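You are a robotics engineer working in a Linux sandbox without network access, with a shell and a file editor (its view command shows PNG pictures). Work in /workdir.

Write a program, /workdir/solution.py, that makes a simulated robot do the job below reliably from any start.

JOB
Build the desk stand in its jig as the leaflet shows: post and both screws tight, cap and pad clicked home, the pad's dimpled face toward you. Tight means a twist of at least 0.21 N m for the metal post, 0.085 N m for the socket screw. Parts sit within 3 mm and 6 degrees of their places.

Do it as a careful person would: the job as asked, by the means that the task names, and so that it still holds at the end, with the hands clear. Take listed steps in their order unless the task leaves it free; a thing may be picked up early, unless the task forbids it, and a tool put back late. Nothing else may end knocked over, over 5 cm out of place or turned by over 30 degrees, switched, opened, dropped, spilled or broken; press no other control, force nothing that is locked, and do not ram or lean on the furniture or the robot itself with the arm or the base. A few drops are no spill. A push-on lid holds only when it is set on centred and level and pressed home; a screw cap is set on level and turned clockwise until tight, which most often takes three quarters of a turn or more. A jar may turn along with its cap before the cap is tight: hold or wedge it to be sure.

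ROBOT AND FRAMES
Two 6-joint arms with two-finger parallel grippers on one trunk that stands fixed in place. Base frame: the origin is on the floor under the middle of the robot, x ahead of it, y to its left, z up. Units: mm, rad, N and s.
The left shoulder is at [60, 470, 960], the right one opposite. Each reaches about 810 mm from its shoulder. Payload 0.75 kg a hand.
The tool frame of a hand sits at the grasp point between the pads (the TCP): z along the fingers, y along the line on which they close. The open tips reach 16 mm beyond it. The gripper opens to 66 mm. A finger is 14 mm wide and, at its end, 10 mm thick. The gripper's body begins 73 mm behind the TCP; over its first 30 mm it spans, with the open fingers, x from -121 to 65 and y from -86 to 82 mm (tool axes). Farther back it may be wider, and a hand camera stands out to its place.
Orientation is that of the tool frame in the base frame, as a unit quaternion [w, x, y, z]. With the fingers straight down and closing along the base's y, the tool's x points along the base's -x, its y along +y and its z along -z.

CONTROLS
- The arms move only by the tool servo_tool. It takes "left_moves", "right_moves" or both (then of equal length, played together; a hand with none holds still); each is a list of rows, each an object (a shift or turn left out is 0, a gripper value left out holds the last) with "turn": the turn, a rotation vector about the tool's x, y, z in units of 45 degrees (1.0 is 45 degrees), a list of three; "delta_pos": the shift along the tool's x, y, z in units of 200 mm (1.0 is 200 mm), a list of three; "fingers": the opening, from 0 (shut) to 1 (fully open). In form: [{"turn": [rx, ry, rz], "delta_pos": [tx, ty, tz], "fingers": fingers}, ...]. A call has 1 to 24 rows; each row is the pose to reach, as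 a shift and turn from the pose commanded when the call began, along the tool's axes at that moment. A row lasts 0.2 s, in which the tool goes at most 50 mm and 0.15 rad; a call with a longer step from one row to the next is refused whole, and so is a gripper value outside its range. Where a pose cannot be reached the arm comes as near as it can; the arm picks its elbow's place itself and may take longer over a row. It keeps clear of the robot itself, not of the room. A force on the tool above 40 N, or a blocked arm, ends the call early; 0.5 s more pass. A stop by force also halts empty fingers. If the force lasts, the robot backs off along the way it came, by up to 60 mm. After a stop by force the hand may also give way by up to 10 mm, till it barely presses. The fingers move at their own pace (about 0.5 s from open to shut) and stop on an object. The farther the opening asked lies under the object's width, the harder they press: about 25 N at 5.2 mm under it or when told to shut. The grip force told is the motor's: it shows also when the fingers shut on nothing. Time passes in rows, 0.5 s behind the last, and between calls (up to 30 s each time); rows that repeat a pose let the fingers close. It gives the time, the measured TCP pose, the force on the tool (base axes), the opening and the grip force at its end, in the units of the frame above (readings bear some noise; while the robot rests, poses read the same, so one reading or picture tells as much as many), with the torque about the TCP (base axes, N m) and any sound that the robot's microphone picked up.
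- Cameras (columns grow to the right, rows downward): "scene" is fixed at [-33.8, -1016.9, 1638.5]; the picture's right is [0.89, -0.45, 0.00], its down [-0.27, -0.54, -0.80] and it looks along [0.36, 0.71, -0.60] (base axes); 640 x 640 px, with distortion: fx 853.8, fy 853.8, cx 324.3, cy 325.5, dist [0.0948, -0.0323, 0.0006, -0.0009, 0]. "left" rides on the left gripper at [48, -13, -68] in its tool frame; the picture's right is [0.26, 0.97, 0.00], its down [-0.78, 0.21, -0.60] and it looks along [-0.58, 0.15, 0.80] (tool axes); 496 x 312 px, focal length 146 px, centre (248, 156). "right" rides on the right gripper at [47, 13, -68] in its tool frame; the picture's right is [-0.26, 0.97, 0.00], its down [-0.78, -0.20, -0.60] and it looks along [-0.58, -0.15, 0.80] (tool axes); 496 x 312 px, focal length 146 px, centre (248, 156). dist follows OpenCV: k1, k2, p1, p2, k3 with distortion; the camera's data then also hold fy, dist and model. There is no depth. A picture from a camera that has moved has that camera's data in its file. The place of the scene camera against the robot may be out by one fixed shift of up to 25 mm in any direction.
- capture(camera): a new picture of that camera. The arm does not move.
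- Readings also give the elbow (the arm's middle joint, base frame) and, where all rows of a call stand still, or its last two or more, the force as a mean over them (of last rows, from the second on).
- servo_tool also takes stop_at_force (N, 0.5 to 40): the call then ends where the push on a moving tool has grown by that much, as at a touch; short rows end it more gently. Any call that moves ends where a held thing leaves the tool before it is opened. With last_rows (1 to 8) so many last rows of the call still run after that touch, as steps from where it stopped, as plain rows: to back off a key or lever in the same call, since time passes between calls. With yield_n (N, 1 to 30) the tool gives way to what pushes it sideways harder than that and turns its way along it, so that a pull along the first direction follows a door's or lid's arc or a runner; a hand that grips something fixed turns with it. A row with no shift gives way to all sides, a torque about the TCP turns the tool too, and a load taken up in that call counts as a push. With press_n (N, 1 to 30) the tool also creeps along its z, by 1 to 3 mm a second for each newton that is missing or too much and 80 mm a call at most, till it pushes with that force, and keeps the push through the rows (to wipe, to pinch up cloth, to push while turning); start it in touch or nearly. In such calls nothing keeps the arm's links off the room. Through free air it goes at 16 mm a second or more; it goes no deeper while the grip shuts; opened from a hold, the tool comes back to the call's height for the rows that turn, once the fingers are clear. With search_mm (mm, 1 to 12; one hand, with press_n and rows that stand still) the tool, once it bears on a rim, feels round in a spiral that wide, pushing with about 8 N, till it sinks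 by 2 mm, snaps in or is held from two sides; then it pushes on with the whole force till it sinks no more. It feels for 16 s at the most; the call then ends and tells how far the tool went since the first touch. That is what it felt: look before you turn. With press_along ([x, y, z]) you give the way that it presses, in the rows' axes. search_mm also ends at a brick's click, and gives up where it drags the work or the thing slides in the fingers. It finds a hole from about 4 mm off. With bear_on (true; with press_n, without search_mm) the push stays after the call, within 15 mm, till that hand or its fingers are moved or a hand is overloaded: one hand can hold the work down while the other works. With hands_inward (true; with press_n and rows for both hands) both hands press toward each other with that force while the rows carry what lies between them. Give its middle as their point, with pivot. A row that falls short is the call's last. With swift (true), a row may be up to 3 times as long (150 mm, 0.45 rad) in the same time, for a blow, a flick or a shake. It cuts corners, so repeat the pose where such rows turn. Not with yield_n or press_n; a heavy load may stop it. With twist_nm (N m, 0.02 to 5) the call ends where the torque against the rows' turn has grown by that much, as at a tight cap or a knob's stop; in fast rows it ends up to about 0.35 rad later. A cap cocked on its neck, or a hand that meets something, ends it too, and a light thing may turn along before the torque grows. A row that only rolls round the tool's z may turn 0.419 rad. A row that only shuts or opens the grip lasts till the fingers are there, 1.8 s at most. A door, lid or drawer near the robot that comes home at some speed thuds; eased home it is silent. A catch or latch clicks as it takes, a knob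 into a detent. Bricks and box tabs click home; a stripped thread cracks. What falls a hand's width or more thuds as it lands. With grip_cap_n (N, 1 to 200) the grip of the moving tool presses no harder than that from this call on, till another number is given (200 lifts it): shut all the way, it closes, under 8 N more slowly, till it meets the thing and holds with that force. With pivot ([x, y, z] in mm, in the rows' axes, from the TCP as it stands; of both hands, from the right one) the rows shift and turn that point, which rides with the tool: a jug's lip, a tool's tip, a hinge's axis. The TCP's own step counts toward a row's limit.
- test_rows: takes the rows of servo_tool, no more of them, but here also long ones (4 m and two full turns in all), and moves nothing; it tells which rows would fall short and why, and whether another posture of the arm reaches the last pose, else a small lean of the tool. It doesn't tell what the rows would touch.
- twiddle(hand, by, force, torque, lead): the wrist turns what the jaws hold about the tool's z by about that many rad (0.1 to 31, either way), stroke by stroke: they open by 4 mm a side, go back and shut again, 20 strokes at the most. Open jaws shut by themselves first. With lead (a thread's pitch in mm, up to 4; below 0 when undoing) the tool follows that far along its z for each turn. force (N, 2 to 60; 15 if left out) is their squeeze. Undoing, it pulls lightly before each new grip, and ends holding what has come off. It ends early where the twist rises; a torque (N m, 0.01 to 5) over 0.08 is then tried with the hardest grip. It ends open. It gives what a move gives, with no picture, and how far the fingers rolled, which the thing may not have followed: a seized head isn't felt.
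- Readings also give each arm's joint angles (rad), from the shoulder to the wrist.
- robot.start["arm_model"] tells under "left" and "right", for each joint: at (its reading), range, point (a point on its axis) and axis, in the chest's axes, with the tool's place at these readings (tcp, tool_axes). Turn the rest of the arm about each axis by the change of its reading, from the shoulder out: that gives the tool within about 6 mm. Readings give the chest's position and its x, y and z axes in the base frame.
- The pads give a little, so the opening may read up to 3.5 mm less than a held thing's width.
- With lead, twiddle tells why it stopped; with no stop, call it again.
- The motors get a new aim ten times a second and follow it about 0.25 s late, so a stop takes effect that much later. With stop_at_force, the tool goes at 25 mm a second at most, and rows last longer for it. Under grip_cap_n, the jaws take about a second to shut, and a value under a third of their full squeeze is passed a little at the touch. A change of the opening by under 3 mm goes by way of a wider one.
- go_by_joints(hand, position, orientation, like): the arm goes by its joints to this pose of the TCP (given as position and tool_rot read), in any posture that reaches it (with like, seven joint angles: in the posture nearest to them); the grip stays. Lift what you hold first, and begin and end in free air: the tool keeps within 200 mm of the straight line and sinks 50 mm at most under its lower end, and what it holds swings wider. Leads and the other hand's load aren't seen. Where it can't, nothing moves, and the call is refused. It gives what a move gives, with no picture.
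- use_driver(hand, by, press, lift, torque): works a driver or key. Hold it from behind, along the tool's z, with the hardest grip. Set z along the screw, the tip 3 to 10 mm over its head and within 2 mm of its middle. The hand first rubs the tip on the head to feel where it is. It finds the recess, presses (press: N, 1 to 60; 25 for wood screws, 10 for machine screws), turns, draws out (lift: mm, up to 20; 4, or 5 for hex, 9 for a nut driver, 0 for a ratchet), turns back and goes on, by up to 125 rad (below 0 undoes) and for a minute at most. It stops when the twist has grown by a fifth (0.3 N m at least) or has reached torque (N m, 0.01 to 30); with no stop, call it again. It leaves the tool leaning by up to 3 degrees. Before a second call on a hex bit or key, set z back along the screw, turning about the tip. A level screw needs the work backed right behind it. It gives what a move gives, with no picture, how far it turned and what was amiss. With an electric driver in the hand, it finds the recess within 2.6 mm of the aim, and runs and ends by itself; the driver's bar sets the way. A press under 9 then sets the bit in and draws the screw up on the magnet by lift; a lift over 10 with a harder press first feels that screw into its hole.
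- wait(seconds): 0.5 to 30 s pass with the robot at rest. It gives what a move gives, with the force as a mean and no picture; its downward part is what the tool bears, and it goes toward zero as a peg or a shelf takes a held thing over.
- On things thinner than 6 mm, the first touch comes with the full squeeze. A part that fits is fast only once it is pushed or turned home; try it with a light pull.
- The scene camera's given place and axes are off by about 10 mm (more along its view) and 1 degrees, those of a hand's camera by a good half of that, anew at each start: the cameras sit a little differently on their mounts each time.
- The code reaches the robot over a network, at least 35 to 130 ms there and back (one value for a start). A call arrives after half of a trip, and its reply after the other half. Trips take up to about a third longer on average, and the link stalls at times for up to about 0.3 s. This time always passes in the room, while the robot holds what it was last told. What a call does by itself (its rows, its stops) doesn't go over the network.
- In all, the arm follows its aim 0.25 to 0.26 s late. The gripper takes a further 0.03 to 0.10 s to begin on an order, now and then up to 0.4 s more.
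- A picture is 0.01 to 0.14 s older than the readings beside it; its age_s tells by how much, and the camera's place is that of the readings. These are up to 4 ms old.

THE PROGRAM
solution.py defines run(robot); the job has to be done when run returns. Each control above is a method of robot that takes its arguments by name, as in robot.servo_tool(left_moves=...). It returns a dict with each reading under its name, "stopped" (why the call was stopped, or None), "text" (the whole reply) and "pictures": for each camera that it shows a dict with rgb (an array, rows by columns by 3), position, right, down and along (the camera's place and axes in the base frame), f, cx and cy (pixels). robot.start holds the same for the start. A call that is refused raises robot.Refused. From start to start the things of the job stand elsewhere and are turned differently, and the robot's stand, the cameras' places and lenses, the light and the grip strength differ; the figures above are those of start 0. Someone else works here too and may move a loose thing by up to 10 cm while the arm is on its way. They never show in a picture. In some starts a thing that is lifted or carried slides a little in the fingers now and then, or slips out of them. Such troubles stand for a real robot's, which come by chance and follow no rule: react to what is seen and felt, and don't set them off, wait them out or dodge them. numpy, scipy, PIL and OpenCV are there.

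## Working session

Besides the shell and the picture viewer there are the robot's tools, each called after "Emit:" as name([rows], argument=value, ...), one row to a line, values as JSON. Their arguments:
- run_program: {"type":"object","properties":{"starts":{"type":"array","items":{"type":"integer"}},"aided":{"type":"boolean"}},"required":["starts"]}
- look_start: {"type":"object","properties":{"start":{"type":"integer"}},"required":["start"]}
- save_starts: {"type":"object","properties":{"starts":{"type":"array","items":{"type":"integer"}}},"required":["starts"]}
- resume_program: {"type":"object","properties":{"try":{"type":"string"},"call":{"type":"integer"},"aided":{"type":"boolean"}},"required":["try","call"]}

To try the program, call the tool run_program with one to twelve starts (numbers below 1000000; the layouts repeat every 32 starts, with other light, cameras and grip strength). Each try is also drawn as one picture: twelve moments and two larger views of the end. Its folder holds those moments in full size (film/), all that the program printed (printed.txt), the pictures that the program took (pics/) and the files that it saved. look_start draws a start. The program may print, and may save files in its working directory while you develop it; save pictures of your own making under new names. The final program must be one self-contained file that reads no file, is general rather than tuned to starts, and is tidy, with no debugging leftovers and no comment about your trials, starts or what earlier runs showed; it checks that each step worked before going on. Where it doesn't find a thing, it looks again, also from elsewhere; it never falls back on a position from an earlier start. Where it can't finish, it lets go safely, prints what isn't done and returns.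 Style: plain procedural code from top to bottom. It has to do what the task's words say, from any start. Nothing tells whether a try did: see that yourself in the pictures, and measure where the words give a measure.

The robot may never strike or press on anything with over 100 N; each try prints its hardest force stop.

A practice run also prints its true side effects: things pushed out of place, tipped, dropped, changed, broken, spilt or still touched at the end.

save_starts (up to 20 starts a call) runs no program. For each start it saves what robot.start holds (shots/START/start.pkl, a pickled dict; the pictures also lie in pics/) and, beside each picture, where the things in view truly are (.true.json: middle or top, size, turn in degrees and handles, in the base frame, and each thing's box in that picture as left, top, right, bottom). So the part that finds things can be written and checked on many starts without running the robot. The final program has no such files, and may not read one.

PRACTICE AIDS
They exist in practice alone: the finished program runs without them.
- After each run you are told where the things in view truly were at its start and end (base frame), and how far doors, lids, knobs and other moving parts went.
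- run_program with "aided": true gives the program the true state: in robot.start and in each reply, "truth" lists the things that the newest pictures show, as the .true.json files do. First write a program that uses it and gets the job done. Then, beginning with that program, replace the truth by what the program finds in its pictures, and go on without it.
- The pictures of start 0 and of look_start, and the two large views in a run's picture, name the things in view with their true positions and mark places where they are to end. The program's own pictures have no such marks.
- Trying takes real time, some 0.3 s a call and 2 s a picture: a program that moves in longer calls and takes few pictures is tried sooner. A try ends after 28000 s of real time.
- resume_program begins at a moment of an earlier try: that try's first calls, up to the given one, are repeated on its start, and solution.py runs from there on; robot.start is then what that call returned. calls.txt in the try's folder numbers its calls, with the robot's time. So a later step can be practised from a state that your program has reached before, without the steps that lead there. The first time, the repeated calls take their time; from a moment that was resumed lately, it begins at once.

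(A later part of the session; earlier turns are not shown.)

```bash
cd /workdir && sed -n 1,300p src/p6*.py
```

```text
# ---------------------------------------------------------------- choosing a grip

ALL_ROUND, LENGTHWISE, CROSSWISE = range(24), (0, 12), (6, 18)
# Where a part may be pinched: along it, the fingertips' height on it, its width there, the headings, the cost.
GRIPS = {
    'foot': [(0, 16, 15.6, ALL_ROUND, 0)],
    'weight': [(0, .3, 56, ALL_ROUND, 0)],
    'dome': [(0, 25, 39, ALL_ROUND, 0)],
    'post': [(0, 63, 32, ALL_ROUND, 0), (0, 91, 21.2, ALL_ROUND, 1)],
    'sleeve': [(0, 59, 40, ALL_ROUND, 0)],
    'collar': [(0, 3, 42, ALL_ROUND, 0), (50, 19, 10.2, ALL_ROUND, 30)],
    'cap': [(0, 2, 39.2, ALL_ROUND, 0)],
    'nylon': [(0, -7, 24, ALL_ROUND, 0), (0, .3, 24, ALL_ROUND, 20)],
    'arm': [(35, 2, 17.5, LENGTHWISE, 0), (89, 19, 10.2, ALL_ROUND, 30)],
    'cup': [(0, .6, 22, ALL_ROUND, 0)],
    'screw': [(0, 12, 9.6, ALL_ROUND, 0)],
    'holder': [(34, 13, 17.5, LENGTHWISE, 0), (0, 2, 24, ALL_ROUND, 2), (34, 17, 24, CROSSWISE, 3)],
    'pad': [(0, 90, 8, LENGTHWISE, 0), (0, 70, 8, LENGTHWISE, 1)],
}
LYING_GRIPS = {'post': [(-3, 9, 32, ALL_ROUND, 0)], 'sleeve': [(0, 13, 40, ALL_ROUND, 0)], 'screw': [(6, .8, 9.6, ALL_ROUND, 0)]}
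SQUEEZE = {'nylon': 6}
# Where each part ends: on what, where on it, how far above that its way is free, and where it begins to fit closely.
SEATS = {
    'foot': ('jig', at(z=8), 5, 5),
    'weight1': ('foot', at(z=4), 48, 31),
    'weight2': ('foot', at(z=10), 42, 25),
    'dome': ('foot', at(z=4), 48, 18.5),
    'post': ('foot', at(z=42), 10, 10),
    'sleeve': ('post', at(), 111, 81),
    'collar': ('post', at(z=81.7), 30, 30),
    'cap': ('post', at(z=102), 9, 9),
    'nylon1': ('collar', at(50, 0, 12), 19, 19),
    'arm': ('collar', at(50, 0, 14), 17, 17),
    'cup1': ('arm', at(z=13.3), 4.4, 4.4),
    'nylon2': ('arm', at(89, 0, 13.3), 19, 19),
    'screw1': ('cup1', at(z=.2), 6, 5.7),
    'holder': ('arm', at(89, 0, 15.3), 17, 17),
    'cup2': ('holder', at(z=13.3), 4.4, 4.4),
    'screw2': ('cup2', at(z=.2), 6, 5.7),
    'pad': ('holder', at(34, 0, 11.5), 20.5, 20.5),
}
HEADINGS = np.arange(0, 360, 15) * DEG
TILTS = np.array([0, 6, 12, 18, 24, 30, 36, 42, 48, -12, -24, -36]) * DEG
RELAY_COST = 5
SMALL, STURDY = ('nylon', 'cup', 'screw'), ('foot', 'weight', 'dome', 'post', 'sleeve', 'collar', 'cap')


def seat_of(name):
    """Where a part is to end, turned as the jig is."""
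    base, place = SEATS[name][:2]
    T, jig = pose_of(base) @ place, pose_of('jig')
    if name in FORKS:
        way = apply(jig, FORKS[name]) - T[:3, 3]
        return at(*T[:3, 3], np.arctan2(way[1], way[0]))
    return T @ at(yaw=yaw_of(jig) - yaw_of(T))


def wide_for(width):
    return min(OPENING, width + 18)


def lift_for(name):
    return 45 if name == 'pad' else 25


@functools.cache
def grips_of(kind, lying):
    """The tool's poses on a part, its widths and the costs, in rows that differ only by a turn about the part's axis."""
    grips, widths, costs = [], [], []
    for along, tips, width, headings, cost in (LYING_GRIPS if lying else GRIPS)[kind]:
        fingers = np.vstack([finger_points(FINGER_POINTS, side, width + 4) for side in (-1, 1)])
        for tilt, ahead in itertools.product(TILTS, (0, np.pi)[:1 + lying]):
            point = np.array([along, 0, tips + 6.8 * np.cos(tilt) + 4.3 * abs(np.sin(tilt))])
            grips.append([at(yaw=turn) @ invert(LYING[kind]) @ tool_pose(point, ahead, tilt) if lying else tool_pose(point, turn, tilt)
                          for turn in HEADINGS])
            widths.append(width)
            costs.append([cost + (tilt / .5) ** 2 if k in headings and clearance(SHAPES[kind], apply(grip, fingers)).min() > 0 else FREE
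                          for k, grip in enumerate(grips[-1])])
    return np.array(grips), widths, np.array(costs)


def grips_on(name):
    return grips_of(kind_of(name), kind_of(name) in LYING and is_lying(pose_of(name)))


def resting(name):
    return levelled(name, pose_of(name))


def efforts(name, pose, lift=25, spare=18):
    """For each hand and grip, what it costs to hold a part at a pose and to lift it from there; FREE where it can't."""
    grips, widths, own = grips_on(name)
    costs = np.full((len(HANDS), *own.shape), FREE)
    for h, hand in enumerate(HANDS):
        for row, poses in enumerate(pose @ grips):
            able = [k for k, T in enumerate(poses)
                    if own[row, k] < FREE and abs(T[2, 1]) < .3 and joints_allow(hand, T) and joints_allow(hand, raised(T, lift))]
            if able:
                room = np.minimum(*(arm_room(hand, [raised(T, up) for T in poses[able]], min(OPENING, widths[row] + spare), [name])
                                    for up in (0, lift)))
                for k, free in zip(able, room):
                    q, far = joints_for(hand, poses[k]), max(0, stretch(hand, poses[k]) - 545)
                    if free > 0:
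                        costs[h, row, k] = (q[5] / 2.2) ** 2 + (q[3] / .8) ** 2 + 6 / (free + 1) + (far / 25) ** 2 + 8 * abs(poses[k, 2, 1])
    return costs


def best_way(name, taking, giving=0., precise=True):
    """The cheapest hand and grip for a carry. A round part may arrive at any turn; a precise carry wants a view from above."""
    grips, widths, own = grips_on(name)
    giving = giving + np.zeros_like(taking)
    if precise:
        eyes = (grips @ MOUNT['right'])[..., :3, 3]
        giving += own + (np.arctan2(np.hypot(eyes[..., 0], eyes[..., 1]), eyes[..., 2]) / .7) ** 2
    taking = taking + (0 if precise else np.minimum(own, 2 + own / 8))
    total = taking + (giving.min(2, keepdims=True) if kind_of(name) in ROUND else giving)
    h, row, k = np.unravel_index(total.argmin(), total.shape)
    turn = HEADINGS[giving[h, row].argmin()] - HEADINGS[k] if kind_of(name) in ROUND else 0
    return {'cost': total[h, row, k], 'hand': HANDS[h], 'grip': grips[row, k], 'width': widths[row], 'turn': turn, 'spot': None}


def cheapest(name, ways):
    way = min(ways, key=lambda way: way['cost'])
    if way['cost'] >= FREE / 2:
        raise RuntimeError('no grip reaches the ' + name)
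    return way


def free_spots(name):
    """Places on the mat, clear of everything, that lie well for one hand or for both."""
    kind = kind_of(name)
    points = np.array([(x, y, TABLE + 9) for x in range(260, 540, 15) for y in range(-450, 400, 15)], float)
    radius = 30 + np.hypot(*(apply(resting(name), OUTLINE[kind]) - middle_of(name, resting(name)))[:, :2].T).max()
    cells = ((points[:, :2] - BENCH[::2]) / CELL).astype(int)
    mat = cv2.blur(state['mat'], (int(radius),) * 2)[tuple(cells.T)]
    points = points[(mat > .8) & (room_round(points, [name]) > radius - 15) & (room_round(points - 8 * UP, [name]) > 8)]
    far = np.array([np.maximum(np.hypot(*(points - SHOULDER[hand])[:, :2].T), 400) for hand in HANDS])
    spots = []
    for order_of_merit in (far[0], far[1], far.max(0), far.max(0), far.max(0)):
        apart = [p for p in points[np.argsort(order_of_merit)] if all(np.linalg.norm(p - other) > 70 for other in spots)]
        spots += apart[:1]
    return [at(x, y, TABLE) for x, y, _ in spots]


def relay(name, taking, spot, onward):
    """The way to a spot on the mat, with the cost of going on from there."""
    there = efforts(name, spot, lift_for(name))
    way = best_way(name, taking, there, False)
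    return dict(way, spot=spot, cost=way['cost'] / 2 + RELAY_COST + onward(there))


def plan_raising(name):
    """The way to stand a fallen part up, or else to lay it so that this can be done."""
    taking, spots = efforts(name, resting(name)), free_spots(name)
    standing = [efforts(name, spot) for spot in spots]
    ways = [dict(best_way(name, taking, there, False), spot=spot) for spot, there in zip(spots, standing)]
    if all(way['cost'] > 3 * RELAY_COST for way in ways):
        ways += [relay(name, taking, spot @ at(yaw=yaw) @ LYING[kind_of(name)],
                       lambda there: best_way(name, there, np.min(standing, axis=0), False)['cost'])
                 for spot in spots[:3] for yaw in HEADINGS[::2]]
    return cheapest(name, ways or [{'cost': FREE}])


def plan_carry(name, direct=False, aside=False):
    """The way to take a part to its seat, or else to a spot from which that goes better."""
    kind = kind_of(name)
    if kind in LYING and is_lying(pose_of(name)):
        return plan_raising(name)
    taking, lowest = efforts(name, resting(name), lift_for(name)), SEATS[name][3] - 8 if kind == 'nylon' else 2
    giving = 0 if aside else efforts(name, raised(seat_of(name), lowest), SEATS[name][2] + 10 - lowest, 6)
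    ways = [best_way(name, taking, FREE if aside else giving)]
    if ways[0]['cost'] > (FREE / 2 if direct or kind in SMALL else RELAY_COST + 5) and kind not in ('pad', 'nylon'):
        ways += [relay(name, taking, spot @ at(yaw=yaw) @ at(*-BALL[kind][0][:2]), lambda there: best_way(name, there, giving)['cost'])
                 for spot in free_spots(name) for yaw in ([0] if kind in ROUND else HEADINGS[::3])]
    return cheapest(name, ways)


# ---------------------------------------------------------------- handling

HOVER, LIGHT, FIRM = 3., 2.8, 3.6
# Where a part is tried on its seat: along the line of sight, where the doubt is greatest, and across it.
PECKS = ((0, 0), (0, 0), (1, 0), (-1, 0), (0, .8), (0, -.8), (1.8, .5), (-1.8, -.5), (1, -1.2), (-1, 1.2))
CREEP, SLIDE = np.array([.5, .1, .5, .5 * DEG, 3 * DEG, .5 * DEG]), np.array([2.5, .1, 2.5, 1.5 * DEG, 7 * DEG, 4 * DEG])


def grip_pose(name, way, height=0.):
    return within_reach(way['hand'], raised(resting(name) @ way['grip'], height))


def approach(name, way):
    """Brings the open hand over a part. Gives whether the part is there."""
    hand, loose, was = way['hand'], things[name]['on'] is None, pose_of(name)
    clear = top_of(name, was) - apply(grip_pose(name, way), PINCH)[2] + 7
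    park(OTHER[hand])
    travel(hand, grip_pose(name, way, clear + 30), gap=wide_for(way['width']))
    for side, turn in ((2.5, 2), (6, 10)):
        if loose:
            loosen_on_ground(name, side, turn)
        before = middle_of(name, pose_of(name))
        support = look(hand, name)
        if support > SURE or not loose:
            break
    if side > 5 and np.linalg.norm(middle_of(name, pose_of(name)) - before) > 8:
        return False
    if support > .15:
        move(hand, grip_pose(name, way, clear + 6), pace=20)
        support = look(hand, name)
    return support > (SURE if loose else .25)


def grasp(name, way):
    """Takes the fingers down round a part and shuts them."""
    hand, slack = way['hand'], .65 if kind_of(name) in SMALL else 1.1
    height = pose_of(hand)[2, 3] - grip_pose(name, way)[2, 3]
    move(hand, grip_pose(name, way, height - 4), grip_pose(name, way, 3), pace=12)
    look(hand, name)
    settle(hand, grip_pose(name, way), PINCH, 1.2 * slack, slack, 5)
    set_gap(hand, 0, SQUEEZE.get(kind_of(name), 200))
    if not -5 < gap_of(hand) - way['width'] < 3:
        open_and_rise(hand, way['width'])
        if name not in state['built']:
            lose(name, False)
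        raise RuntimeError('the fingers missed the ' + name)


def pick(name, way):
    """Grasps a part and lifts it. The fingers centre it between them and set it upright in that direction."""
    hand, grip = way['hand'], way['grip']
    grasp(name, way)
    state['origin'] = dict(way, turn=0, spot=resting(name))
    hand_over(name, hand)
    things[name]['width'] = way['width']
    pinch = at(*apply(grip, PINCH), np.arctan2(-grip[0, 1], grip[1, 1]))
    loosen(name, np.array([.7, 2, .4, 2 * DEG, 1.5 * DEG, 2 * DEG]), pinch)
    pin(name, pinch, hand, invert(grip) @ pinch, np.array([FREE, .2, FREE, .7 * DEG, FREE, FREE]))
    move(hand, within_reach(hand, raised(pose_of(hand), lift_for(name))), pace=10)
    look_at_load(hand)


def look_at_load(hand, jolt=1.):
    """Looks how the held part lies in the fingers. It creeps a little with each jolt, and with a full one it may have slid."""
    name, view = held_by(hand), snapshot(hand)
    pinch = invert(things[name]['pose']) @ frame(p=PINCH)
    loosen(name, jolt * CREEP, pinch)
    loosen(name, spread(0, 0, 0, jolt * {'foot': 4, 'collar': 2}.get(name, 0)), frame(p=pinch[:3, 3]))
    if jolt == 1:
        cov, unmoved = state['cov'].copy(), support_of(view, name, FREE)
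        loosen(name, SLIDE, pinch)
        if support_of(view, name, FREE) < unmoved + .05:
            state['cov'] = cov
    track_all(view, name)


def bear_down(hand, push, way, held_up=0.):
    """Sinks by a way at most, until the hand is held up by a push. Gives the mm of command by which it is held up."""
    floor = apply(pose_of(hand), PINCH)[2] - way
    while held_up < push / STIFFNESS and way > 0:
        step = min(way + 1.5, 2 + push / STIFFNESS - held_up, 6)
        held_up += step - sink(hand, step)
        way = apply(pose_of(hand), PINCH)[2] - floor
    return held_up


def open_and_rise(hand, width):
    set_gap(hand, min(OPENING, width + 14))
    move(hand, within_reach(hand, raised(pose_of(hand), 35)), pace=12)


def set_down(name, way):
    hand, spot = way['hand'], way['spot']

    def over(height):
        return within_reach(hand, raised(spot, height) @ at(yaw=way['turn']) @ invert(things[name]['pose']))

    travel(hand, over(lift_for(name)))
    look_at_load(hand)
    move(hand, over(8), pace=10)
    settle(hand, over(3), PINCH, 3, 1.5, 2)
    bear_down(hand, LIGHT, 12)
    put_loose(name, raised(resting(name), spot[2, 3] - resting(name)[2, 3]))
    open_and_rise(hand, way['width'])
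    look(hand, name)


def over_seat(name, height):
    """The tool's pose that has the held part at a height over its seat; a round part keeps the turn that it has."""
    return seat_of(name) @ at(z=height, yaw=state['turn']) @ invert(things[name]['pose'])


def above_seat(name):
    seat = seat_of(name)
    return rot_z(yaw_of(seat)) @ apply(invert(seat), pose_of(name)[:3, 3])


def bring(name, way):
    hand, (_, _, free, close) = way['hand'], SEATS[name]
    state['turn'] = way['turn']
    travel(hand, within_reach(hand, over_seat(name, free + 25)))
    may_have_shifted()
    look_at_load(hand)
```

```bash
cd /workdir && sed -n 301,600p src/p6*.py; cat src/p7*.py
```

```text
    move(hand, over_seat(name, free + 9), pace=10)
    look_at_load(hand, .3)
    if free > close + 10:
        move(hand, over_seat(name, free + 4), over_seat(name, close + 7), pace=8)
        look_at_load(hand, .3)


def may_have_shifted():
    """The stand has play in its nest, the collar turns on the post, and the arm and the holder swing in their forks."""
    for name, deviations in (('foot', spread(.3, 0, .05, .3)), ('collar', spread(.1, .1, .4, 1.2))):
        if name in state['built']:
            loosen(name, deviations)
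    for name in FORKS:
        if name in state['built']:
            base, place = SEATS[name][:2]
            loosen(name, spread(.3, .15, .3, .8), invert(things[name]['pose']) @ at(*FORKS[name]))
            pin(name, at(z=7), base, place @ at(z=7, yaw=yaw_of(invert(pose_of(base)) @ pose_of(name))), spread(.6, FREE, FREE, FREE))


def line_up(name, hand, shift):
    """Holds the part just over its seat, where the shoulder alone will swing it in."""
    spot, (_, _, free, close) = things[name]['pose'][:3, 3], SEATS[name]
    height = HOVER + (free - close if free < close + 10 else 0)

    def goal():
        down = joint_effects(hand, apply(pose_of(hand), spot))[:3, 1]
        hover = np.clip(above_seat(name)[2] - close, height - 1, height + 1)
        return at(*(hover * down / down[2] + shift)) @ over_seat(name, close)

    slack = .7 if kind_of(name) in STURDY else .55
    for tries in (2, 3, 3):
        settle(hand, goal(), spot, .8 * slack, 1.2, tries)
        look_at_load(hand, .1)
        if is_at(hand, goal(), spot, slack, 1.3):
            break


def wiggle(hand, sway, roll):
    """Sways the wrist round in loops and rolls it to and fro while the hand bears down. Gives how far it sank."""
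    tip = apply(pose_of(hand), PINCH)
    aim = at_ease(hand) * (1 - LEAN) + joints_for(hand, state['command'][hand]) * LEAN
    bend = np.linalg.pinv(joint_effects(hand, tip)[:2, 3:5], .2)
    steer(hand, [aim + np.clip(min(k, 19 - k) / 4, 0, 1) * np.r_[0, 0, 0, sway * bend @ [np.cos(k), np.sin(k)], roll * np.sin(.65 * k)]
                 for k in range(21)])
    return tip[2] - apply(pose_of(hand), PINCH)[2]


def work_down(name, hand, floor, enough, firm):
    """Bears the part down toward a floor over its seat. Where it catches, a firm hand wiggles it. Gives whether it got low enough."""
    held_up = 0
    for share in (0, .6, 1) if firm else (0,):
        if share:
            held_up -= wiggle(hand, 7 * share, 3.5 * DEG * share * (kind_of(name) not in ROUND))
        held_up = bear_down(hand, FIRM if firm or name in SCREWS else LIGHT, above_seat(name)[2] - floor, held_up)
        if above_seat(name)[2] < enough:
            break
    if above_seat(name)[2] > enough - .7:
        may_have_shifted()
        look_at_load(hand, .3 if name in SCREWS else 1)
    return above_seat(name)[2] < enough


def enter(name, hand):
    """Pecks round the seat until the part goes in. A screw first touches the top of its washer, to learn its own height."""
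    base, _, _, close = SEATS[name]
    inside = 1.5 if name == 'foot' else close - (6 if kind_of(name) == 'nylon' else 3)
    sight = seat_of(name)[:3, 3] - locate_camera(hand)[0][:3, 3]
    axes = rot_z(np.arctan2(sight[1], sight[0]))[:, :2]
    if name in SCREWS:
        line_up(name, hand, axes @ (0, 5))
        bear_down(hand, FIRM, 12)
        pin(name, np.eye(4), base, at(z=SHAPES['cup'][0][4]), spread(FREE, .2, FREE, FREE))
    for shift in PECKS:
        line_up(name, hand, axes @ shift)
        if work_down(name, hand, inside - .8, inside, kind_of(name) in STURDY):
            return True
        if name != 'foot' and kind_of(name) != 'nylon':
            inside = max(inside, min(above_seat(name)[2], close + .5) - 2.6)
    return False


def rest_height(name):
    """How far over its seat a part comes to lie: a tower bears it up where the collar droops."""
    return max(0, apply(pose_of('jig'), FORKS[name])[2] - seat_of(name)[2, 3]) if name in FORKS else 0


def lower(name, hand):
    """Takes the entered part down to its seat. Where it lands beside its fork, it is lifted and set down again."""
    rest = rest_height(name)
    while above_seat(name)[2] > rest + 13:
        before = above_seat(name)[2]
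        glide(hand, over_seat(name, max(before - 14, rest + 9)))
        if before - above_seat(name)[2] < 1.5:
            break
    for nudge in (0, .8, -.8, 0) if name in FORKS else ():
        if work_down(name, hand, rest - 3, rest + 2, True):
            return True
        jig = pose_of('jig')
        fork = apply(invert(seat_of(name)) @ jig, FORKS[name])[0]
        aside = apply(invert(jig) @ pose_of(name), np.array([fork, 0, 0]))[1]
        glide(hand, at(*jig[:3, 1] * (nudge - .5 * aside)) @ over_seat(name, rest + 10))
    return work_down(name, hand, rest - 3, rest + 2 + (name == 'dome'), True)


def feed(hand):
    """Works an entered screw down onto its thread."""
    held_up = bear_down(hand, FIRM, 8)
    bear_down(hand, FIRM, 4, held_up - wiggle(hand, 3.5, 0))


def clicks_due(*names):
    """How many of the parts that click, among the built and the named, have not been heard to hold."""
    return len(set(CLICKED) & {*state['built'], *names}) - state['sounds'].count('snap') + state['sounds'].count('pop')


def press_home(name, hand):
    """Presses harder and harder until the part clicks. Gives whether it did, or is down all the same."""
    held_up, snaps = 0, state['sounds'].count('snap')
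    if above_seat(name)[2] > 9:
        glide(hand, over_seat(name, 6))
    while clicks_due(name) > 0 and state['sounds'].count('snap') == snaps and held_up < 26 / STIFFNESS:
        held_up += 3.5 - sink(hand, 3.5)
    if held_up > 20:
        sink(hand, 12 - held_up)
    return state['sounds'].count('snap') > snaps or clicks_due(name) <= 0 or above_seat(name)[2] < 3


def go_home(name, hand):
    """Takes a part that has entered all the way down; a washer falls there by itself. Gives whether that worked."""
    if name in SCREWS:
        feed(hand)
    return kind_of(name) in SMALL or (press_home if name in CLICKED else lower)(name, hand)


def shows_seated(name, view, last, least):
    """Whether a view shows a part, left at a pose, on its seat."""
    seat, kind = seat_of(name), kind_of(name)
    base = 'jig' if name in FORKS else SEATS[name][0]
    pose = invert(pose_of(base)) @ seat @ at(z=rest_height(name), yaw=yaw_of(invert(seat) @ last))
    put(name, base, pose, spread(1.8, .6, 3, 0) if kind == 'cup' else spread(.6, 1.2, 1.5, 0 if kind in ROUND else 4 if name == 'foot' else 2))
    may_have_shifted()
    support, lie = track_all(view, name), to_twist(invert(seat_of(name)) @ pose_of(name))
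    if name in CLICKED and clicks_due(name) <= 0:
        return True
    if name == 'foot' and (np.hypot(*lie[3:5]) > 2.2 * DEG or abs(lie[5]) > 4 * DEG) or kind == 'nylon' and not is_pale(view, name):
        return False
    return support > least and np.hypot(*lie[:2]) < (5 if kind == 'cup' else 2.5)


def is_seated(name, hand, last, least=.3):
    """Looks whether a part that has left the hand lies on its seat, if need be from elsewhere too."""
    return shows_seated(name, snapshot(hand), last, least) or any(
        shows_seated(name, view, last, least + .05) for view in peek(np.r_[seat_of(name)[:2, 3], top_of(name, seat_of(name))], .6))


def let_go(name, way):
    """Opens the hand and looks at the part. Gives whether it lies on its seat."""
    last = pose_of(name)
    hand_over(name, None)
    open_and_rise(way['hand'], way['width'])
    return is_seated(name, way['hand'], last)


def centre(name):
    """Shifts a cup washer that lies beside the middle of its pin, by shutting the fingers round that middle."""
    for _ in range(3):
        off = above_seat(name) * [1, 1, 0]
        if np.linalg.norm(off) < 1:
            break
        closing = (resting(name) @ grips_on(name)[0])[..., :3, 1]
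        way = cheapest(name, [best_way(name, efforts(name, resting(name)) + 12 * (1 - (closing @ off) ** 2 / (off @ off)))])
        approach(name, way)
        grasp(name, dict(way, grip=invert(resting(name)) @ at(*-above_seat(name)[:2]) @ resting(name) @ way['grip']))
        open_and_rise(way['hand'], way['width'])
        is_seated(name, way['hand'], pose_of(name))
    base, place = SEATS[name][:2]
    pin(name, np.eye(4), base, place @ at(yaw=yaw_of(invert(pose_of(base)) @ pose_of(name))), spread(FREE, .4, .5, FREE))


def secure():
    """Presses the cap or the pad again where one was heard to pop off."""
    for name in CLICKED * 2:
        if name in state['built'] and clicks_due() > 0:
            way = cheapest(name, [best_way(name, efforts(name, resting(name)))])
            may_have_shifted()
            approach(name, way)
            grasp(name, way)
            press_home(name, way['hand'])
            open_and_rise(way['hand'], way['width'])


# ---------------------------------------------------------------- tightening

PITCH, ROLL_END = 1.25, 2.35
AXLE = np.array([.8, 0, 16.5])
# What a threaded part bears on and how far over that it ends, where the fingertips may turn it (height and width),
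# how far it surely turns freely, the torque beyond friction that shows it tight, and how many grips must find that.
THREADS = {'post': ('foot', 37, ((100, 32), (80, 32), (60, 32)), 22, .26, 1),
           'screw1': ('cup1', -6.6, ((7.2, 9.6),), 37, .04, 3),
           'screw2': ('cup2', -6.6, ((7.2, 9.6),), 37, .04, 3)}


def twist_on(hand):
    return -pose_of(hand)[:3, 2] @ state['reply'][hand + '_moment']


def roll_of(hand):
    return SIDE[hand] * state['joints'][hand][5]


def roll_to(hand, aim, roll, pace):
    start = SIDE[hand] * aim[5]
    angles = np.linspace(start, roll, 2 + int(abs(roll - start) / pace))
    steer(hand, [aim + (SIDE[hand] * angle - aim[5]) * ROLL for angle in angles])


def wind_up(hand, torque):
    """Turns on in small steps. Gives whether the wrist came to bear the torque."""
    aim, borne = at_ease(hand), [0, 0, 0, 0]
    while len(borne) < 11 and np.mean(borne[-4:]) < torque or len(borne) < 8:
        aim = aim + SIDE[hand] * 4.5 * DEG * ROLL
        steer(hand, [aim])
        borne.append(twist_on(hand))
    relax(hand)
    return np.mean(borne[-4:]) >= torque


def turning_pose(name, hand, height, tilt):
    """The tool over a threaded part with its roll wound back. Its fingers close across the jig and so centre the part."""
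    jig, part = pose_of('jig'), pose_of(name)
    point = apply(part, (pose_of(THREADS[name][0])[2, 3] + height - part[2, 3]) * UP)
    point -= jig[:3, 1] * np.clip(apply(invert(jig), point)[1], -1.5, 1.5)
    out = point - SHOULDER[hand]
    heading = np.arctan2(out[1], out[0])
    roll = (heading - yaw_of(jig) + 2.8) % np.pi - 2.8
    return frame(rot_z(heading) @ rot_y(-tilt) @ DOWN, point) @ at(yaw=roll) @ frame(p=-AXLE)


def tighten(name):
    """Turns a part in, stroke by stroke. Near the end the strokes go bit by bit, and the wrist feels for the torque."""
    base, end, holds, free_turn, torque, proofs = THREADS[name]
    hand = min(HANDS, key=lambda hand: np.linalg.norm(pose_of(name)[:3, 3] - SHOULDER[hand]) - 15 * SIDE[hand] * (name != 'post'))
    choices = [(height, width, tilt) for tilt in np.arange(0, 11, 2) * DEG for height, width in holds]
    height, width, tilt = min(choices, key=lambda c: max(stretch(hand, turning_pose(name, hand, c[0], c[2])) - 575, 0) + 100 * c[2])
    top = pose_of(name)[2, 3] + max(s[4] for s in SHAPES[kind_of(name)]) - pose_of(base)[2, 3]
    gap, idle, tight = width + (10 if name == 'post' else 6.5), [.03] * 3, 0
    things[name].setdefault('turned', 0)

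    def over(level):
        return within_reach(hand, turning_pose(name, hand, level, tilt))

    def to_go():
        return max(pose_of(name)[2, 3] - pose_of(base)[2, 3] - end, 0)

    park(OTHER[hand])
    travel(hand, over(top + 25), gap=gap + 4)
    look(hand, name)
    move(hand, over(top + 6), pace=10)
    look(hand, name)
    move(hand, over(top + 3), over(height + 3), pace=10, gap=gap)
    for stroke in range(30):
        if stroke % 3 == 0 or tight or not is_at(hand, over(height + .5 * to_go()), AXLE, 1.2, 2):
            may_have_shifted()
            look(hand, name)
        settle(hand, over(height + .5 * to_go()), AXLE, .8, .9, 4)
        set_gap(hand, 0)
        start, turned = roll_of(hand), things[name]['turned']
        if not -3.5 < gap_of(hand) - width < 2:
            raise RuntimeError('the fingers missed the ' + name)
        while roll_of(hand) < ROLL_END - .1:
            bearing = at_ease(hand) + (friction(state['joints'][hand])[1] + .1 * DEG * (turned < 5)) * LEAN
            roll_to(hand, bearing, min(max(start + free_turn - turned, roll_of(hand) + .8), ROLL_END), .15 if turned < 2 else .3)
            if turned + roll_of(hand) - start < free_turn - 1:
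                idle.append(twist_on(hand))
            if twist_on(hand) > np.median(idle) + max(.7 * torque, .1 * (turned < free_turn - 5)):
                break
        feel = roll_of(hand) < ROLL_END - .1 or twist_on(hand) > np.median(idle) + .7 * torque or tight
        tight = tight + 1 if feel and (name == 'post' or turned > free_turn - 3) and wind_up(hand, np.median(idle) + torque) else 0
        things[name]['turned'] += roll_of(hand) - start
        things[name]['pose'] = raised(things[name]['pose'], -min(.92 * (roll_of(hand) - start) * PITCH / (2 * np.pi), to_go()))
        loosen(name, spread(.1, .3, .3, 0))
        set_gap(hand, gap)
        if tight == proofs:
            break
        roll_to(hand, at_ease(hand), start, .4)
    move(hand, within_reach(hand, raised(pose_of(hand), top - height + 25)), pace=12)
    if tight < proofs:
        raise RuntimeError('the ' + name + ' did not come tight')
    for part, on, place in [('collar', 'post', SEATS['collar'][1])] * (name == 'screw1') + [(name, base, at(z=end))]:
        loosen(part, spread(0, 1, 2, 0))
        pin(part, np.eye(4), on, place @ at(yaw=yaw_of(invert(pose_of(on)) @ pose_of(part))), spread(FREE, .3, .5, FREE))
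    look(hand, name)


# ---------------------------------------------------------------- the job

def is_over_seat(name, pose):
    return SEATS[name][0] in ('jig', *state['built']) and np.hypot(*(pose - seat_of(name))[:2, 3]) < 12


def is_where_left(name):
    """Looks for a lost part where it last was; for one that left the fingers, on its seat or where it was taken up."""
    last, dropped = state['lost'][name], state['dropped'] == name
    state['dropped'] = None
    if dropped and is_over_seat(name, last):
        return seen_close(name, [raised(seat_of(name), height) for height in np.arange(SEATS[name][3], 0, -6)], 2.5)
    if dropped and np.hypot(*(last - state['origin']['spot'])[:2, 3]) > 30:
        return False
    return seen_close(name, lies_like(name, state['origin']['spot'] if dropped else last))


def find_again(name):
    """Looks for a part where it was, then round there, then over the whole bench."""
    if name in state['lost'] and is_where_left(name):
        return
    x, y, _ = middle = middle_of(name, state['lost'].get(name, at(450, -80, TABLE)))
    hand = min(HANDS, key=lambda hand: np.linalg.norm(middle - SHOULDER[hand]))
    out = np.arctan2(y - SHOULDER[hand][1], x - SHOULDER[hand][0])
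    ring = [(x - 90 * np.cos(a), y - 90 * np.sin(a), a / DEG, 10) for a in out + np.array([-90, -45, 0, 45, 90]) * DEG]
    near = (max(x - 140, BENCH[0]), x + 140, y - 140, y + 140)
    whole = [(hand, [(x + 25, y - 30, heading + 25, tilt) for x, y, heading, tilt in STATIONS[hand]]) for hand in HANDS]
    views = []
    for box, rounds, heights in ((near, [(hand, ring)], (895, 935, 975, 1015)), (BENCH, whole, (935, 975, 1015))):
        for hand, stations in rounds:
            views += tour(hand, stations, heights)
        poses = likely_poses(name, views, plan_views(views, box, 1.8), box, True) if views else []
        take_reply(state['reply'])
        if any(seen_close(name, lies_like(name, pose)) for pose in poses[:3]):
            return
    raise RuntimeError('the ' + name + ' is not to be seen')


def take(name, aside=False):
    """Gets a part into a hand that can fit it, by way of a free spot where that is needed, or only sets it aside."""
    for attempt in range(7):
        if name in SCREWS and name in things:
            lose(name, False)
        if name not in things:
            find_again(name)
        way = plan_carry(name, attempt > 2, aside)
        if not approach(name, way):
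            lose(name, False)
            continue
        pick(name, way)
        if way['spot'] is not None:
            set_down(name, way)
        if way['spot'] is None or aside:
            return way
    raise RuntimeError('the ' + name + ' could not be taken')


def slid_home(name):
    """Looks whether a part that left the fingers over its seat has found the way down by itself."""
    if state['dropped'] != name or not is_over_seat(name, state['lost'][name]):
        return False
    if not is_seated(name, state['origin']['hand'], state['lost'][name], .42):
        del things[name]
    return name in things


def fit(name):
    if name not in state['built'] and not slid_home(name):
        way = take(name)
        for _ in range(2):
            bring(name, way)
            if enter(name, way['hand']) and go_home(name, way['hand']):
                break
        else:
            raise RuntimeError('the ' + name + ' did not go home')
        if not let_go(name, way):
            lose(name, True)
            raise RuntimeError('the ' + name + ' is not on its seat')
    state['built'] += [name] * (name not in state['built'])
    state['dropped'] = None
    if kind_of(name) == 'cup':
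        centre(name)
    if name in THREADS:
        tighten(name)


def back_off():
    """Puts a held part back where it was, and lifts the hands clear."""
    for hand in HANDS:
        if held_by(hand):
            set_down(held_by(hand), state['origin'])
        elif arm_room(hand, [pose_of(hand)], gap_of(hand))[0] < 15:
            open_and_rise(hand, gap_of(hand) - 8)


def persist(step, *arguments):
    """Does a step, and starts it anew after a trouble."""
    for attempt in range(4):
        try:
            if attempt:
                back_off()
            return step(*arguments)
        except (RuntimeError, state['robot'].Refused) as trouble:
            print('Trouble:', trouble)
    raise RuntimeError('gave up')


def clear_jig():
    """Sets aside the screws that stand where the foot or the arm is to go."""
    for name in SCREWS:
        x, y, _ = apply(invert(pose_of('jig')), (pose_of(name) if name in things else state['lost'].get(name, at()))[:3, 3])
        if np.hypot(x, y) < 68 or (0 < x < 125 and abs(y) < 45):
            take(name, aside=True)


def build(names):
    for name in names:
        persist(fit, name)
        persist(secure)
        state['done'].append(name)


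def withdraw():
    back_off()
    for hand in HANDS:
        park(hand)


def run(robot):
    begin(robot)
    for hand in HANDS:
        seat_camera(view_from(hand, robot.start['pictures'][hand]))
    try:
        persist(survey)
        persist(clear_jig)
        build(SEATS)
        if clicks_due() > 0:
            print('Not done: the cap or the pad has not clicked')
    except RuntimeError:
        print('Not done:', ', '.join(name for name in SEATS if name not in state['done']))
    try:
        persist(withdraw)
    except RuntimeError:
        print('Not done: the hands are not back at the sides')
```

```bash
cd /workdir && cat sol_full.py sol_short.py tracer.py | head -220; cat part.sh tt.sh
```

```text
import sys,os; os.environ['OPENBLAS_NUM_THREADS']='1'; sys.path.insert(0,'/workdir')
import main as M, hooks
import tracer as tr
def run(robot):
    tr.guard(M.run,hooks.Recorder(robot))
import sys,os,resource; os.environ['OPENBLAS_NUM_THREADS']='1'; sys.path.insert(0,'/workdir')
import main as M, hooks, numpy as np
import tracer as tr
from main import state,things,HANDS,DEG
def nylon(name,v):
    M.SQUEEZE['nylon']=(3,6,10)[v%3]; M.GRIPS['nylon'][0]=(0,(-7,-3)[v//3],24,M.ALL_ROUND,0); M.grips_of.cache_clear()
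    spot=M.free_spots(name)[2]
    way=M.cheapest(name,[dict(M.best_way(name,M.efforts(name,M.resting(name)),M.efforts(name,M.raised(s,10))),spot=M.raised(s,7 if v<3 else 3)) for s in M.free_spots(name)])
    M.approach(name,way); M.pick(name,way); a=tr.true(name); g=M.gap_of(way['hand']); F=state['reply'][way['hand']+'_gripper_force']
    M.travel(way['hand'],M.within_reach(way['hand'],M.raised(way['spot'],25)@M.at(yaw=way['turn'])@M.invert(things[name]['pose']))); M.look_at_load(way['hand']); tr.shot('nylon')
    tr.note('NYLON',M.SQUEEZE['nylon'],M.GRIPS['nylon'][0][1],'tilt',round(np.arccos(-way['grip'][2,2])/DEG),'gap',g,'F',F,a,'|',tr.true(name),'%.2f'%tr.last['s'])
    M.set_down(name,way); M.put_loose(name,M.grounded(name,M.pose_of(name))); M.look(way['hand'],name)
def flat(name):
    M.SQUEEZE['nylon']=6
    way=M.cheapest(name,[M.best_way(name,M.efforts(name,M.resting(name)))])
    M.approach(name,way); M.pick(name,way); tr.note('FLAT',tr.true(name),M.gap_of(way['hand'])); M.set_down(name,state['origin'])
def drop(name):
    M.lose(name,False); M.find_again(name)
    way=M.cheapest(name,[M.best_way(name,M.efforts(name,M.resting(name)))]); h=way['hand']
    M.approach(name,way); M.pick(name,way)
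    T=M.pose_of(h); s=-1 if T[2,2]>-.9 else 1
    M.move(h,M.within_reach(h,M.raised(T,-12)@M.frame(M.rot_y(s*.4)))); M.set_gap(h,40); M.lose(name,True); M.open_and_rise(h,40)
def raising(name):
    for _ in range(3):
        M.take(name,aside=True)
        if not M.is_lying(M.pose_of(name)): break
    M.lose(name,False); M.find_again(name); tr.note('RAISED',M.is_lying(M.pose_of(name)),tr.true(name))
def attempt(f,*a):
    tr.CAP['end']=min(state['reply']['time']+330,800)
    try: f(*a)
    except (RuntimeError,state['robot'].Refused) as e:
        tr.note('!! FAIL',f.__name__,e); print(f.__name__,e)
        try: M.back_off()
        except RuntimeError: pass
def run(robot):
    S=int(os.getcwd().split('start')[-1]) if 'start' in os.getcwd() else 0
    def f():
        R=hooks.Recorder(robot); M.begin(R)
        for hand in HANDS: M.seat_camera(M.view_from(hand,robot.start['pictures'][hand]))
        if 'start' in os.getcwd(): M.persist(M.survey)
        else:
            import pickle; s,t=pickle.load(open('/tmp/sv_039_start0.pkl','rb')); state.update(s); things.update(t); state['reply']['time']=0
        tr.note('RSS',resource.getrusage(0).ru_maxrss/1000)
        for k in (0,1): attempt(nylon,'nylon%d'%(k+1),(2*S+k)%6)
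        if S%3==0 and 'nylon2' in things: attempt(flat,'nylon2')
        attempt(drop,'screw1'); attempt(raising,'screw1')
    tr.guard(f)
"""dev only: tracing and checkpoints"""
import os,pickle,cv2,numpy as np,main as M,hooks,dbg,sys,time
from main import *
np.set_printoptions(suppress=True,precision=2,linewidth=220)
VERB={'out':False}
LOG={}
CAP={'end':1e9,'all':2600,'part':520,'troubles':4}
class Enough(BaseException): pass
def n(): return state['robot'].n
def log(*a,end='\n'):
    if 'f' not in LOG: LOG['f']=open('trace.txt','w')
    print(*a,end=end,file=LOG['f'],flush=True)
    if VERB['out']: print(*a,end=end)
def note(*a): log(f"[{n()}]",*a)
def say(*a): print(f"[{n()}]",*a,flush=True); note('##',*a) if not VERB['out'] else None
def f1(v): return '('+' '.join('%.1f'%x for x in v)+')'
last={}
T0=time.time()
def where(hand):
    x=held_by(hand)
    return f1(above_seat(x)) if x in SEATS and SEATS[x][0] in state['built']+['jig'] and np.linalg.norm(above_seat(x)[:2])<20 else ''
def true(name):
    c=[(P,t) for k,P,t in dbg.true_poses(state['robot'].truth or []) if k==kind_of(name)]
    if not c or name not in things: return ''
    E=pose_of(name); P,t=min(c,key=lambda c:np.linalg.norm(c[0][:3,3]-E[:3,3]))
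    return 'est%s err%s tilt %d%s'%(E[:3,3].round().astype(int),f1(E[:3,3]-P[:3,3]),t,'' if kind_of(name) in ROUND else ' yaw %.0f/%.0f'%(yaw_of(E)/DEG,yaw_of(P)/DEG))
def wrap_fn(name):
    def deco(f):
        g=getattr(M,name); setattr(M,name,lambda *a,**k: f(g,*a,**k))
    return deco
@wrap_fn('snapshot')
def _(g,hand):
    last['view']=g(hand); return last['view']
@wrap_fn('track')
def _(g,view,name,least=.25):
    r=g(view,name,least)
    if r and least<1: last.setdefault('sup',{})[name]=r['support']
    if r and least>1: last.setdefault('try',[]).append(r['support'])
    return r
@wrap_fn('track_all')
def _(g,view,name):
    last['sup']={}; s=g(view,name); hand=view['hand']
    t=' '.join(f"{a}:{b:.2f}" for a,b in last['sup'].items() if a==name or b<.25); last['s']=s
    x=held_by(hand)
    if x: T=things[x]['pose']; t+=f" in{f1(T[:3,3])} lean{f1(pose_of(x)[:2,2]/DEG)} {where(hand)}"
    tr=last.pop('try',[])
    if len(tr)==2 and tr[1]>=tr[0]+.05: note('SLID %.2f>%.2f'%tuple(tr),t,true(name))
    else: note('  look',hand[0],t)
    return s
@wrap_fn('order')
def _(g,control,**k):
    if state['reply']['time']>CAP['end']: raise Enough('time')
    try: r=g(control,**k)
    except BaseException as e:
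        note('order',control,repr(e)[:150],state['reply'].get('heard')); raise
    if r['stopped'] or r.get('heard'):
        h=k.get('hand') or ('left' if 'left_moves' in k else 'right')
        note(control,(r['stopped'] or '')[:70],r.get('heard') or '','F',r[h+'_force'],'gap',r[h+'_finger_gap'],where(h))
    return r
@wrap_fn('settle')
def _(g,hand,goal,spot,*a,**k):
    n0=n(); r=g(hand,goal,spot,*a,**k)
    if not VERB['out']: note('  settle',(n()-n0)//3,f1(-miss_of(hand,goal,spot)),'trim',f1(state['trim'][hand]),'stretch %.0f'%stretch(hand,goal))
    return r
@wrap_fn('sink')
def _(g,hand,d):
    r=g(hand,d); log('s%.0f:%.1f'%(d,r),end=' '); return r
@wrap_fn('wiggle')
def _(g,hand,a,b):
    w=where(hand); r=g(hand,a,b); note(w,'wiggle %.1f: %.1f'%(a,r),where(hand)); return r
@wrap_fn('line_up')
def _(g,name,hand,shift):
    w=where(hand); g(name,hand,shift); note(w,'lined',where(hand))
@wrap_fn('glide')
def _(g,hand,*a):
    g(hand,*a); note('glide',where(hand))
@wrap_fn('wind_up')
def _(g,hand,torque):
    last['tw']=[]; r=g(hand,torque); note('wind_up %.3f'%torque,r,' '.join('%.2f'%x for x in last.pop('tw'))); return r
@wrap_fn('twist_on')
def _(g,*a):
    r=g(*a); last.get('tw',[]).append(r); return r
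def tru(*keys): return [(t['name'][:3],[int(c) for c in t['centre']],t['tilt'],int(t['yaw'])) for t in state['robot'].truth or [] if t['name'][:5] in keys and t['centre'][2]>800]
@wrap_fn('roll_to')
def _(g,hand,aim,roll,pace):
    q=roll_of(hand); z=pose_of(hand)[:3,3]; F=state['reply'][hand+'_gripper_force']; r=g(hand,aim,roll,pace)
    if roll>q: note('stroke %.2f gap %.1f F %.0f d%s z %.1f M %.2f'%(roll_of(hand)-q,gap_of(hand),F,f1(pose_of(hand)[:3,3]-z),z[2]-16.5,twist_on(hand)),tru('socke','arm c','metal'))
    return r
@wrap_fn('plan_carry')
def _(g,name,*a):
    way=g(name,*a); state['width']=way['width']; spot=way['spot']
    note('PLAN',name,way['hand'],'cost %.1f'%way['cost'],'tilt',round(np.arccos(-way['grip'][2,2])/DEG),'w',way['width'],'LYING'*is_lying(pose_of(name)),'' if spot is None else 'relay %s%s'%(spot[:2,3].round(),' lying'*is_lying(spot))); return way
@wrap_fn('backing')
def _(g,name,pose,views,*a):
    r=g(name,pose,views,*a)
    if 'bk' in last: last['bk'].append(r)
    return r
@wrap_fn('seen_close')
def _(g,name,guesses,*a):
    last['bk']=[]; r=g(name,guesses,*a); note('seen_close',name,r,guesses[0][:3,3].round(),' '.join('%.0f'%(100*x) for x in last.pop('bk')),'LYING'*(r and is_lying(pose_of(name))),true(name)); shot('close_'+name); return r
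@wrap_fn('shows_seated')
def _(g,name,*a):
    r=g(name,*a); note('shows_seated',name,r,'%.2f lie%s'%(last['s'],f1(to_twist(invert(seat_of(name))@pose_of(name))/[1,1,1,DEG,DEG,DEG])),true(name)); shot('seated_'+name); return r
@wrap_fn('pin')
def _(g,name,spot,base,*a):
    w=where(things[name]['on']) if things[name]['on'] in HANDS else ''
    g(name,spot,base,*a)
    if base[:3]=='cup' and w: note('touch',w,where(things[name]['on']))
@wrap_fn('feed')
def _(g,hand):
    g(hand); note('feed',where(hand))
@wrap_fn('grasp')
def _(g,name,way):
    state['width']=way['width']; g(name,way); note('grasp',name,way['hand'],'gap',gap_of(way['hand']),'F',state['reply'][way['hand']+'_gripper_force'])
@wrap_fn('approach')
def _(g,name,way):
    r=g(name,way); note('approach',name,r,'%.2f'%last['s'],true(name)); return r
for fn in ('pick','bring','set_down','let_go','tighten','enter','lower','press_home','find_again','centre'):
    def f(g,name,*a,fn=fn):
        r=g(name,*a); h=[x for x in HANDS if held_by(x)]
        note(fn,name,'' if r is None else r,(where(h[0])+' gap %.1f'%gap_of(h[0])) if h else '',true(name))
        if fn in('bring','set_down','pick'): shot(fn+'_'+name)
        if fn=='bring': state['way']=a[0]; save(name+'_hover')
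        return r
    wrap_fn(fn)(f)
@wrap_fn('persist')
def _(g,step,*a):
    CAP['end']=min(CAP['all'],state['reply']['time']+CAP['part']*(1.5 if a and a[0] in THREADS else 1))
    if step is M.secure and M.clicks_due()<=0: return
    r=g(step,*a); save(a[0] if a else step.__name__+(state['built'][-1] if step is M.secure else '')); return r
def save(tag):
    pickle.dump(({k:v for k,v in state.items() if k!='robot'},dict(things),n()),open(f'ck_{tag}.pkl','wb')); note('CK',tag,'%.0f %.0f'%(state['reply']['time'],time.time()-T0))
def restore(robot,path):
    s,t,k=pickle.load(open(path,'rb')); state.clear(); state.update(lost={},done=[],dropped=None); state.update(s); things.clear(); things.update(t)
    state['robot']=hooks.Recorder(robot,k) if not isinstance(robot,hooks.Replay) else robot
def shot(tag,crop=(130,0,370,190)):
    if 'view' in last and not os.environ.get('NOSHOT'): cv2.imwrite(f'o_{n():04d}_{tag}.jpg',dbg.overlay(last['view'],crop=crop,S=3)[...,::-1])
_print=print
def _p(*a,**k):
    note('!!',*a); _print(f'[{n()}]',*a,**k); CAP['troubles']-=1
    if CAP['troubles']<=0: raise Enough('troubles')
def guard(f,*a):
    try: f(*a)
    except Enough as e: note('!! ENOUGH',e); _print('enough',e,n(),len(state['done']))
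M.print=_p
#!/bin/bash
# part.sh RUN PART [all]: trace of one part's step
python - "$@" <<'P' | cut -c1-${W:-175}
import sys,re
run,part=sys.argv[1:3]; L=open(f'/workdir/runs/{run}/trace.txt').read().split('\n'); blocks=[[]]
for l in L:
    blocks[-1].append(l)
    if ' CK ' in l and 'hover' not in l: blocks.append([])
b=next((b for b in blocks if b and f' CK {part} ' in b[-1]),blocks[-1])
for l in b:
    if len(sys.argv)>3 or not re.match(r'\[\d+\]   ',l) and ' CK ' not in l: print(l)
P
#!/bin/bash
# tt.sh RUN FROM TO [all]: trace lines
awk -v a=${2:-0} -v b=${3:-99999} 'match($0,/\[[0-9]+\]/){n=substr($0,RSTART+1,RLENGTH-2)+0} n>=a&&n<=b' runs/$1/trace.txt | if [ -z "$4" ]; then grep -v "^\[[0-9]*\]   \| CK "; else cat; fi | cut -c1-${W:-190}
```

```bash
cd /workdir && wc -l runs/040_start*/trace.txt && cut -c1-210 runs/040_start12/trace.txt | tail -75
```

```text
  135 runs/040_start12/trace.txt
   72 runs/040_start13/trace.txt
   89 runs/040_start14/trace.txt
  100 runs/040_start15/trace.txt
  105 runs/040_start16/trace.txt
  105 runs/040_start17/trace.txt
   93 runs/040_start18/trace.txt
   89 runs/040_start19/trace.txt
  117 runs/040_start20/trace.txt
   89 runs/040_start21/trace.txt
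  994 total
[132] grasp nylon2 right gap 24.9 F 5.0
[133] order servo_tool RuntimeError('the nylon2 slipped out') None
[133] !! FAIL flat the nylon2 slipped out
[139]   look r 
[141]   look r 
[141] seen_close screw1 False [ 404. -108.  758.] 32 32 20 21 20 21 19 23 27 24 22 19 18 23 33  
[144]   look r 
[146]   look r 
[148]   look r 
[150]   look r 
[152]   look r 
[155]   look r 
[157]   look r 
[157] seen_close screw1 False [ 404. -108.  758.] 30 30 25 17 29 26 25 23 27 22 22 23 19 27 30  
[159]   look r 
[161]   look r 
[161] seen_close screw1 False [492. -22. 756.] 15 10 11 14 11 22 24 7 8 16 10 15 9 16 21  
[164]   look r 
[167]   look r 
[167] seen_close screw1 False [ 342. -214.  758.] 18 18 20 9 20 12 5 9 14 10 22 18 18 13 8  
[171]   look l 
[173]   look l 
[175]   look l 
[177]   look l 
[179]   look l 
[181]   look l 
[183]   look l 
[185]   look l 
[187]   look l 
[189]   look l 
[192]   look r 
[194]   look r 
[196]   look r 
[198]   look r 
[200]   look r 
[202]   look r 
[204]   look r 
[206]   look r 
[208]   look r 
[210]   look r 
[212]   look r 
[214]   look r 
[216]   look r 
[218]   look r 
[220]   look r 
[220] seen_close screw1 True [ 404. -108.  758.] 35 35 27 20 25 29 20 22 25 21 21 23 21 21 36  est[ 404 -109  758] err(-0.7 0.5 -0.0) tilt 0
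[220] find_again screw1   est[ 404 -109  758] err(-0.7 0.5 -0.0) tilt 0
[222]   look r screw1:0.27
[223]   look r screw1:0.29
[225]   look r screw1:0.31
[225] approach screw1 False 0.31 est[ 405 -108  758] err(-0.1 0.9 0.0) tilt 0
[227]   look r screw1:0.31
[233]   settle 2 (-0.2 0.0 -0.3) trim (-1.9 -0.8 -0.1) stretch 534
[234] grasp screw1 right gap 8.7 F 32.3
[236]   look r screw1:0.22 in(-1.4 -0.0 28.0) lean(-0.2 -0.1) 
[236] pick screw1   gap 8.7 est[ 406 -109  784] err(-0.2 1.2 0.0) tilt 0
[242]   look r 
[244]   look r 
[244] seen_close screw1 True [ 405. -108.  758.] 28 29 35 35 18 28 29 16 22 16 24 23 13 26 36 LYING est[ 399 -107  761] err(-10.6 1.0 6.9) tilt 78
[244] find_again screw1   est[ 399 -107  761] err(-10.6 1.0 6.9) tilt 78
[244] PLAN screw1 right cost 8.9 tilt 54 w 9.6 LYING relay [ 290. -270.]
[246]   look r screw1:0.44
[248]   look r screw1:0.37
[248] approach screw1 True 0.37 est[ 401 -107  761] err(-8.9 0.6 6.9) tilt 78
[250]   look r screw1:0.45
[265]   settle 5 (0.4 0.5 1.3) trim (-1.9 -2.6 -5.0) stretch 576
[266] grasp screw1 right gap 8.1 F 32.1
[268]   look r screw1:0.59 in(15.8 0.1 24.5) lean(56.3 1.4) 
[268] pick screw1   gap 8.1 est[ 402 -110  786] err(-9.1 -0.1 5.3) tilt 78
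[273]   look r screw1:0.40 in(15.5 0.3 23.8) lean(0.3 -0.8) 
[278] !! FAIL raising the right arm fell short
[281]   look r screw1:0.51 in(16.3 0.3 24.9) lean(56.1 2.6) 
[288]   settle 2 (-0.0 -1.3 -2.0) trim (-1.5 -1.2 -1.5) stretch 571
s6:0.0 [293]   look r screw1:0.44
[293] set_down screw1   est[ 406 -114  761] err(-6.1 -4.2 6.9) tilt 78
```

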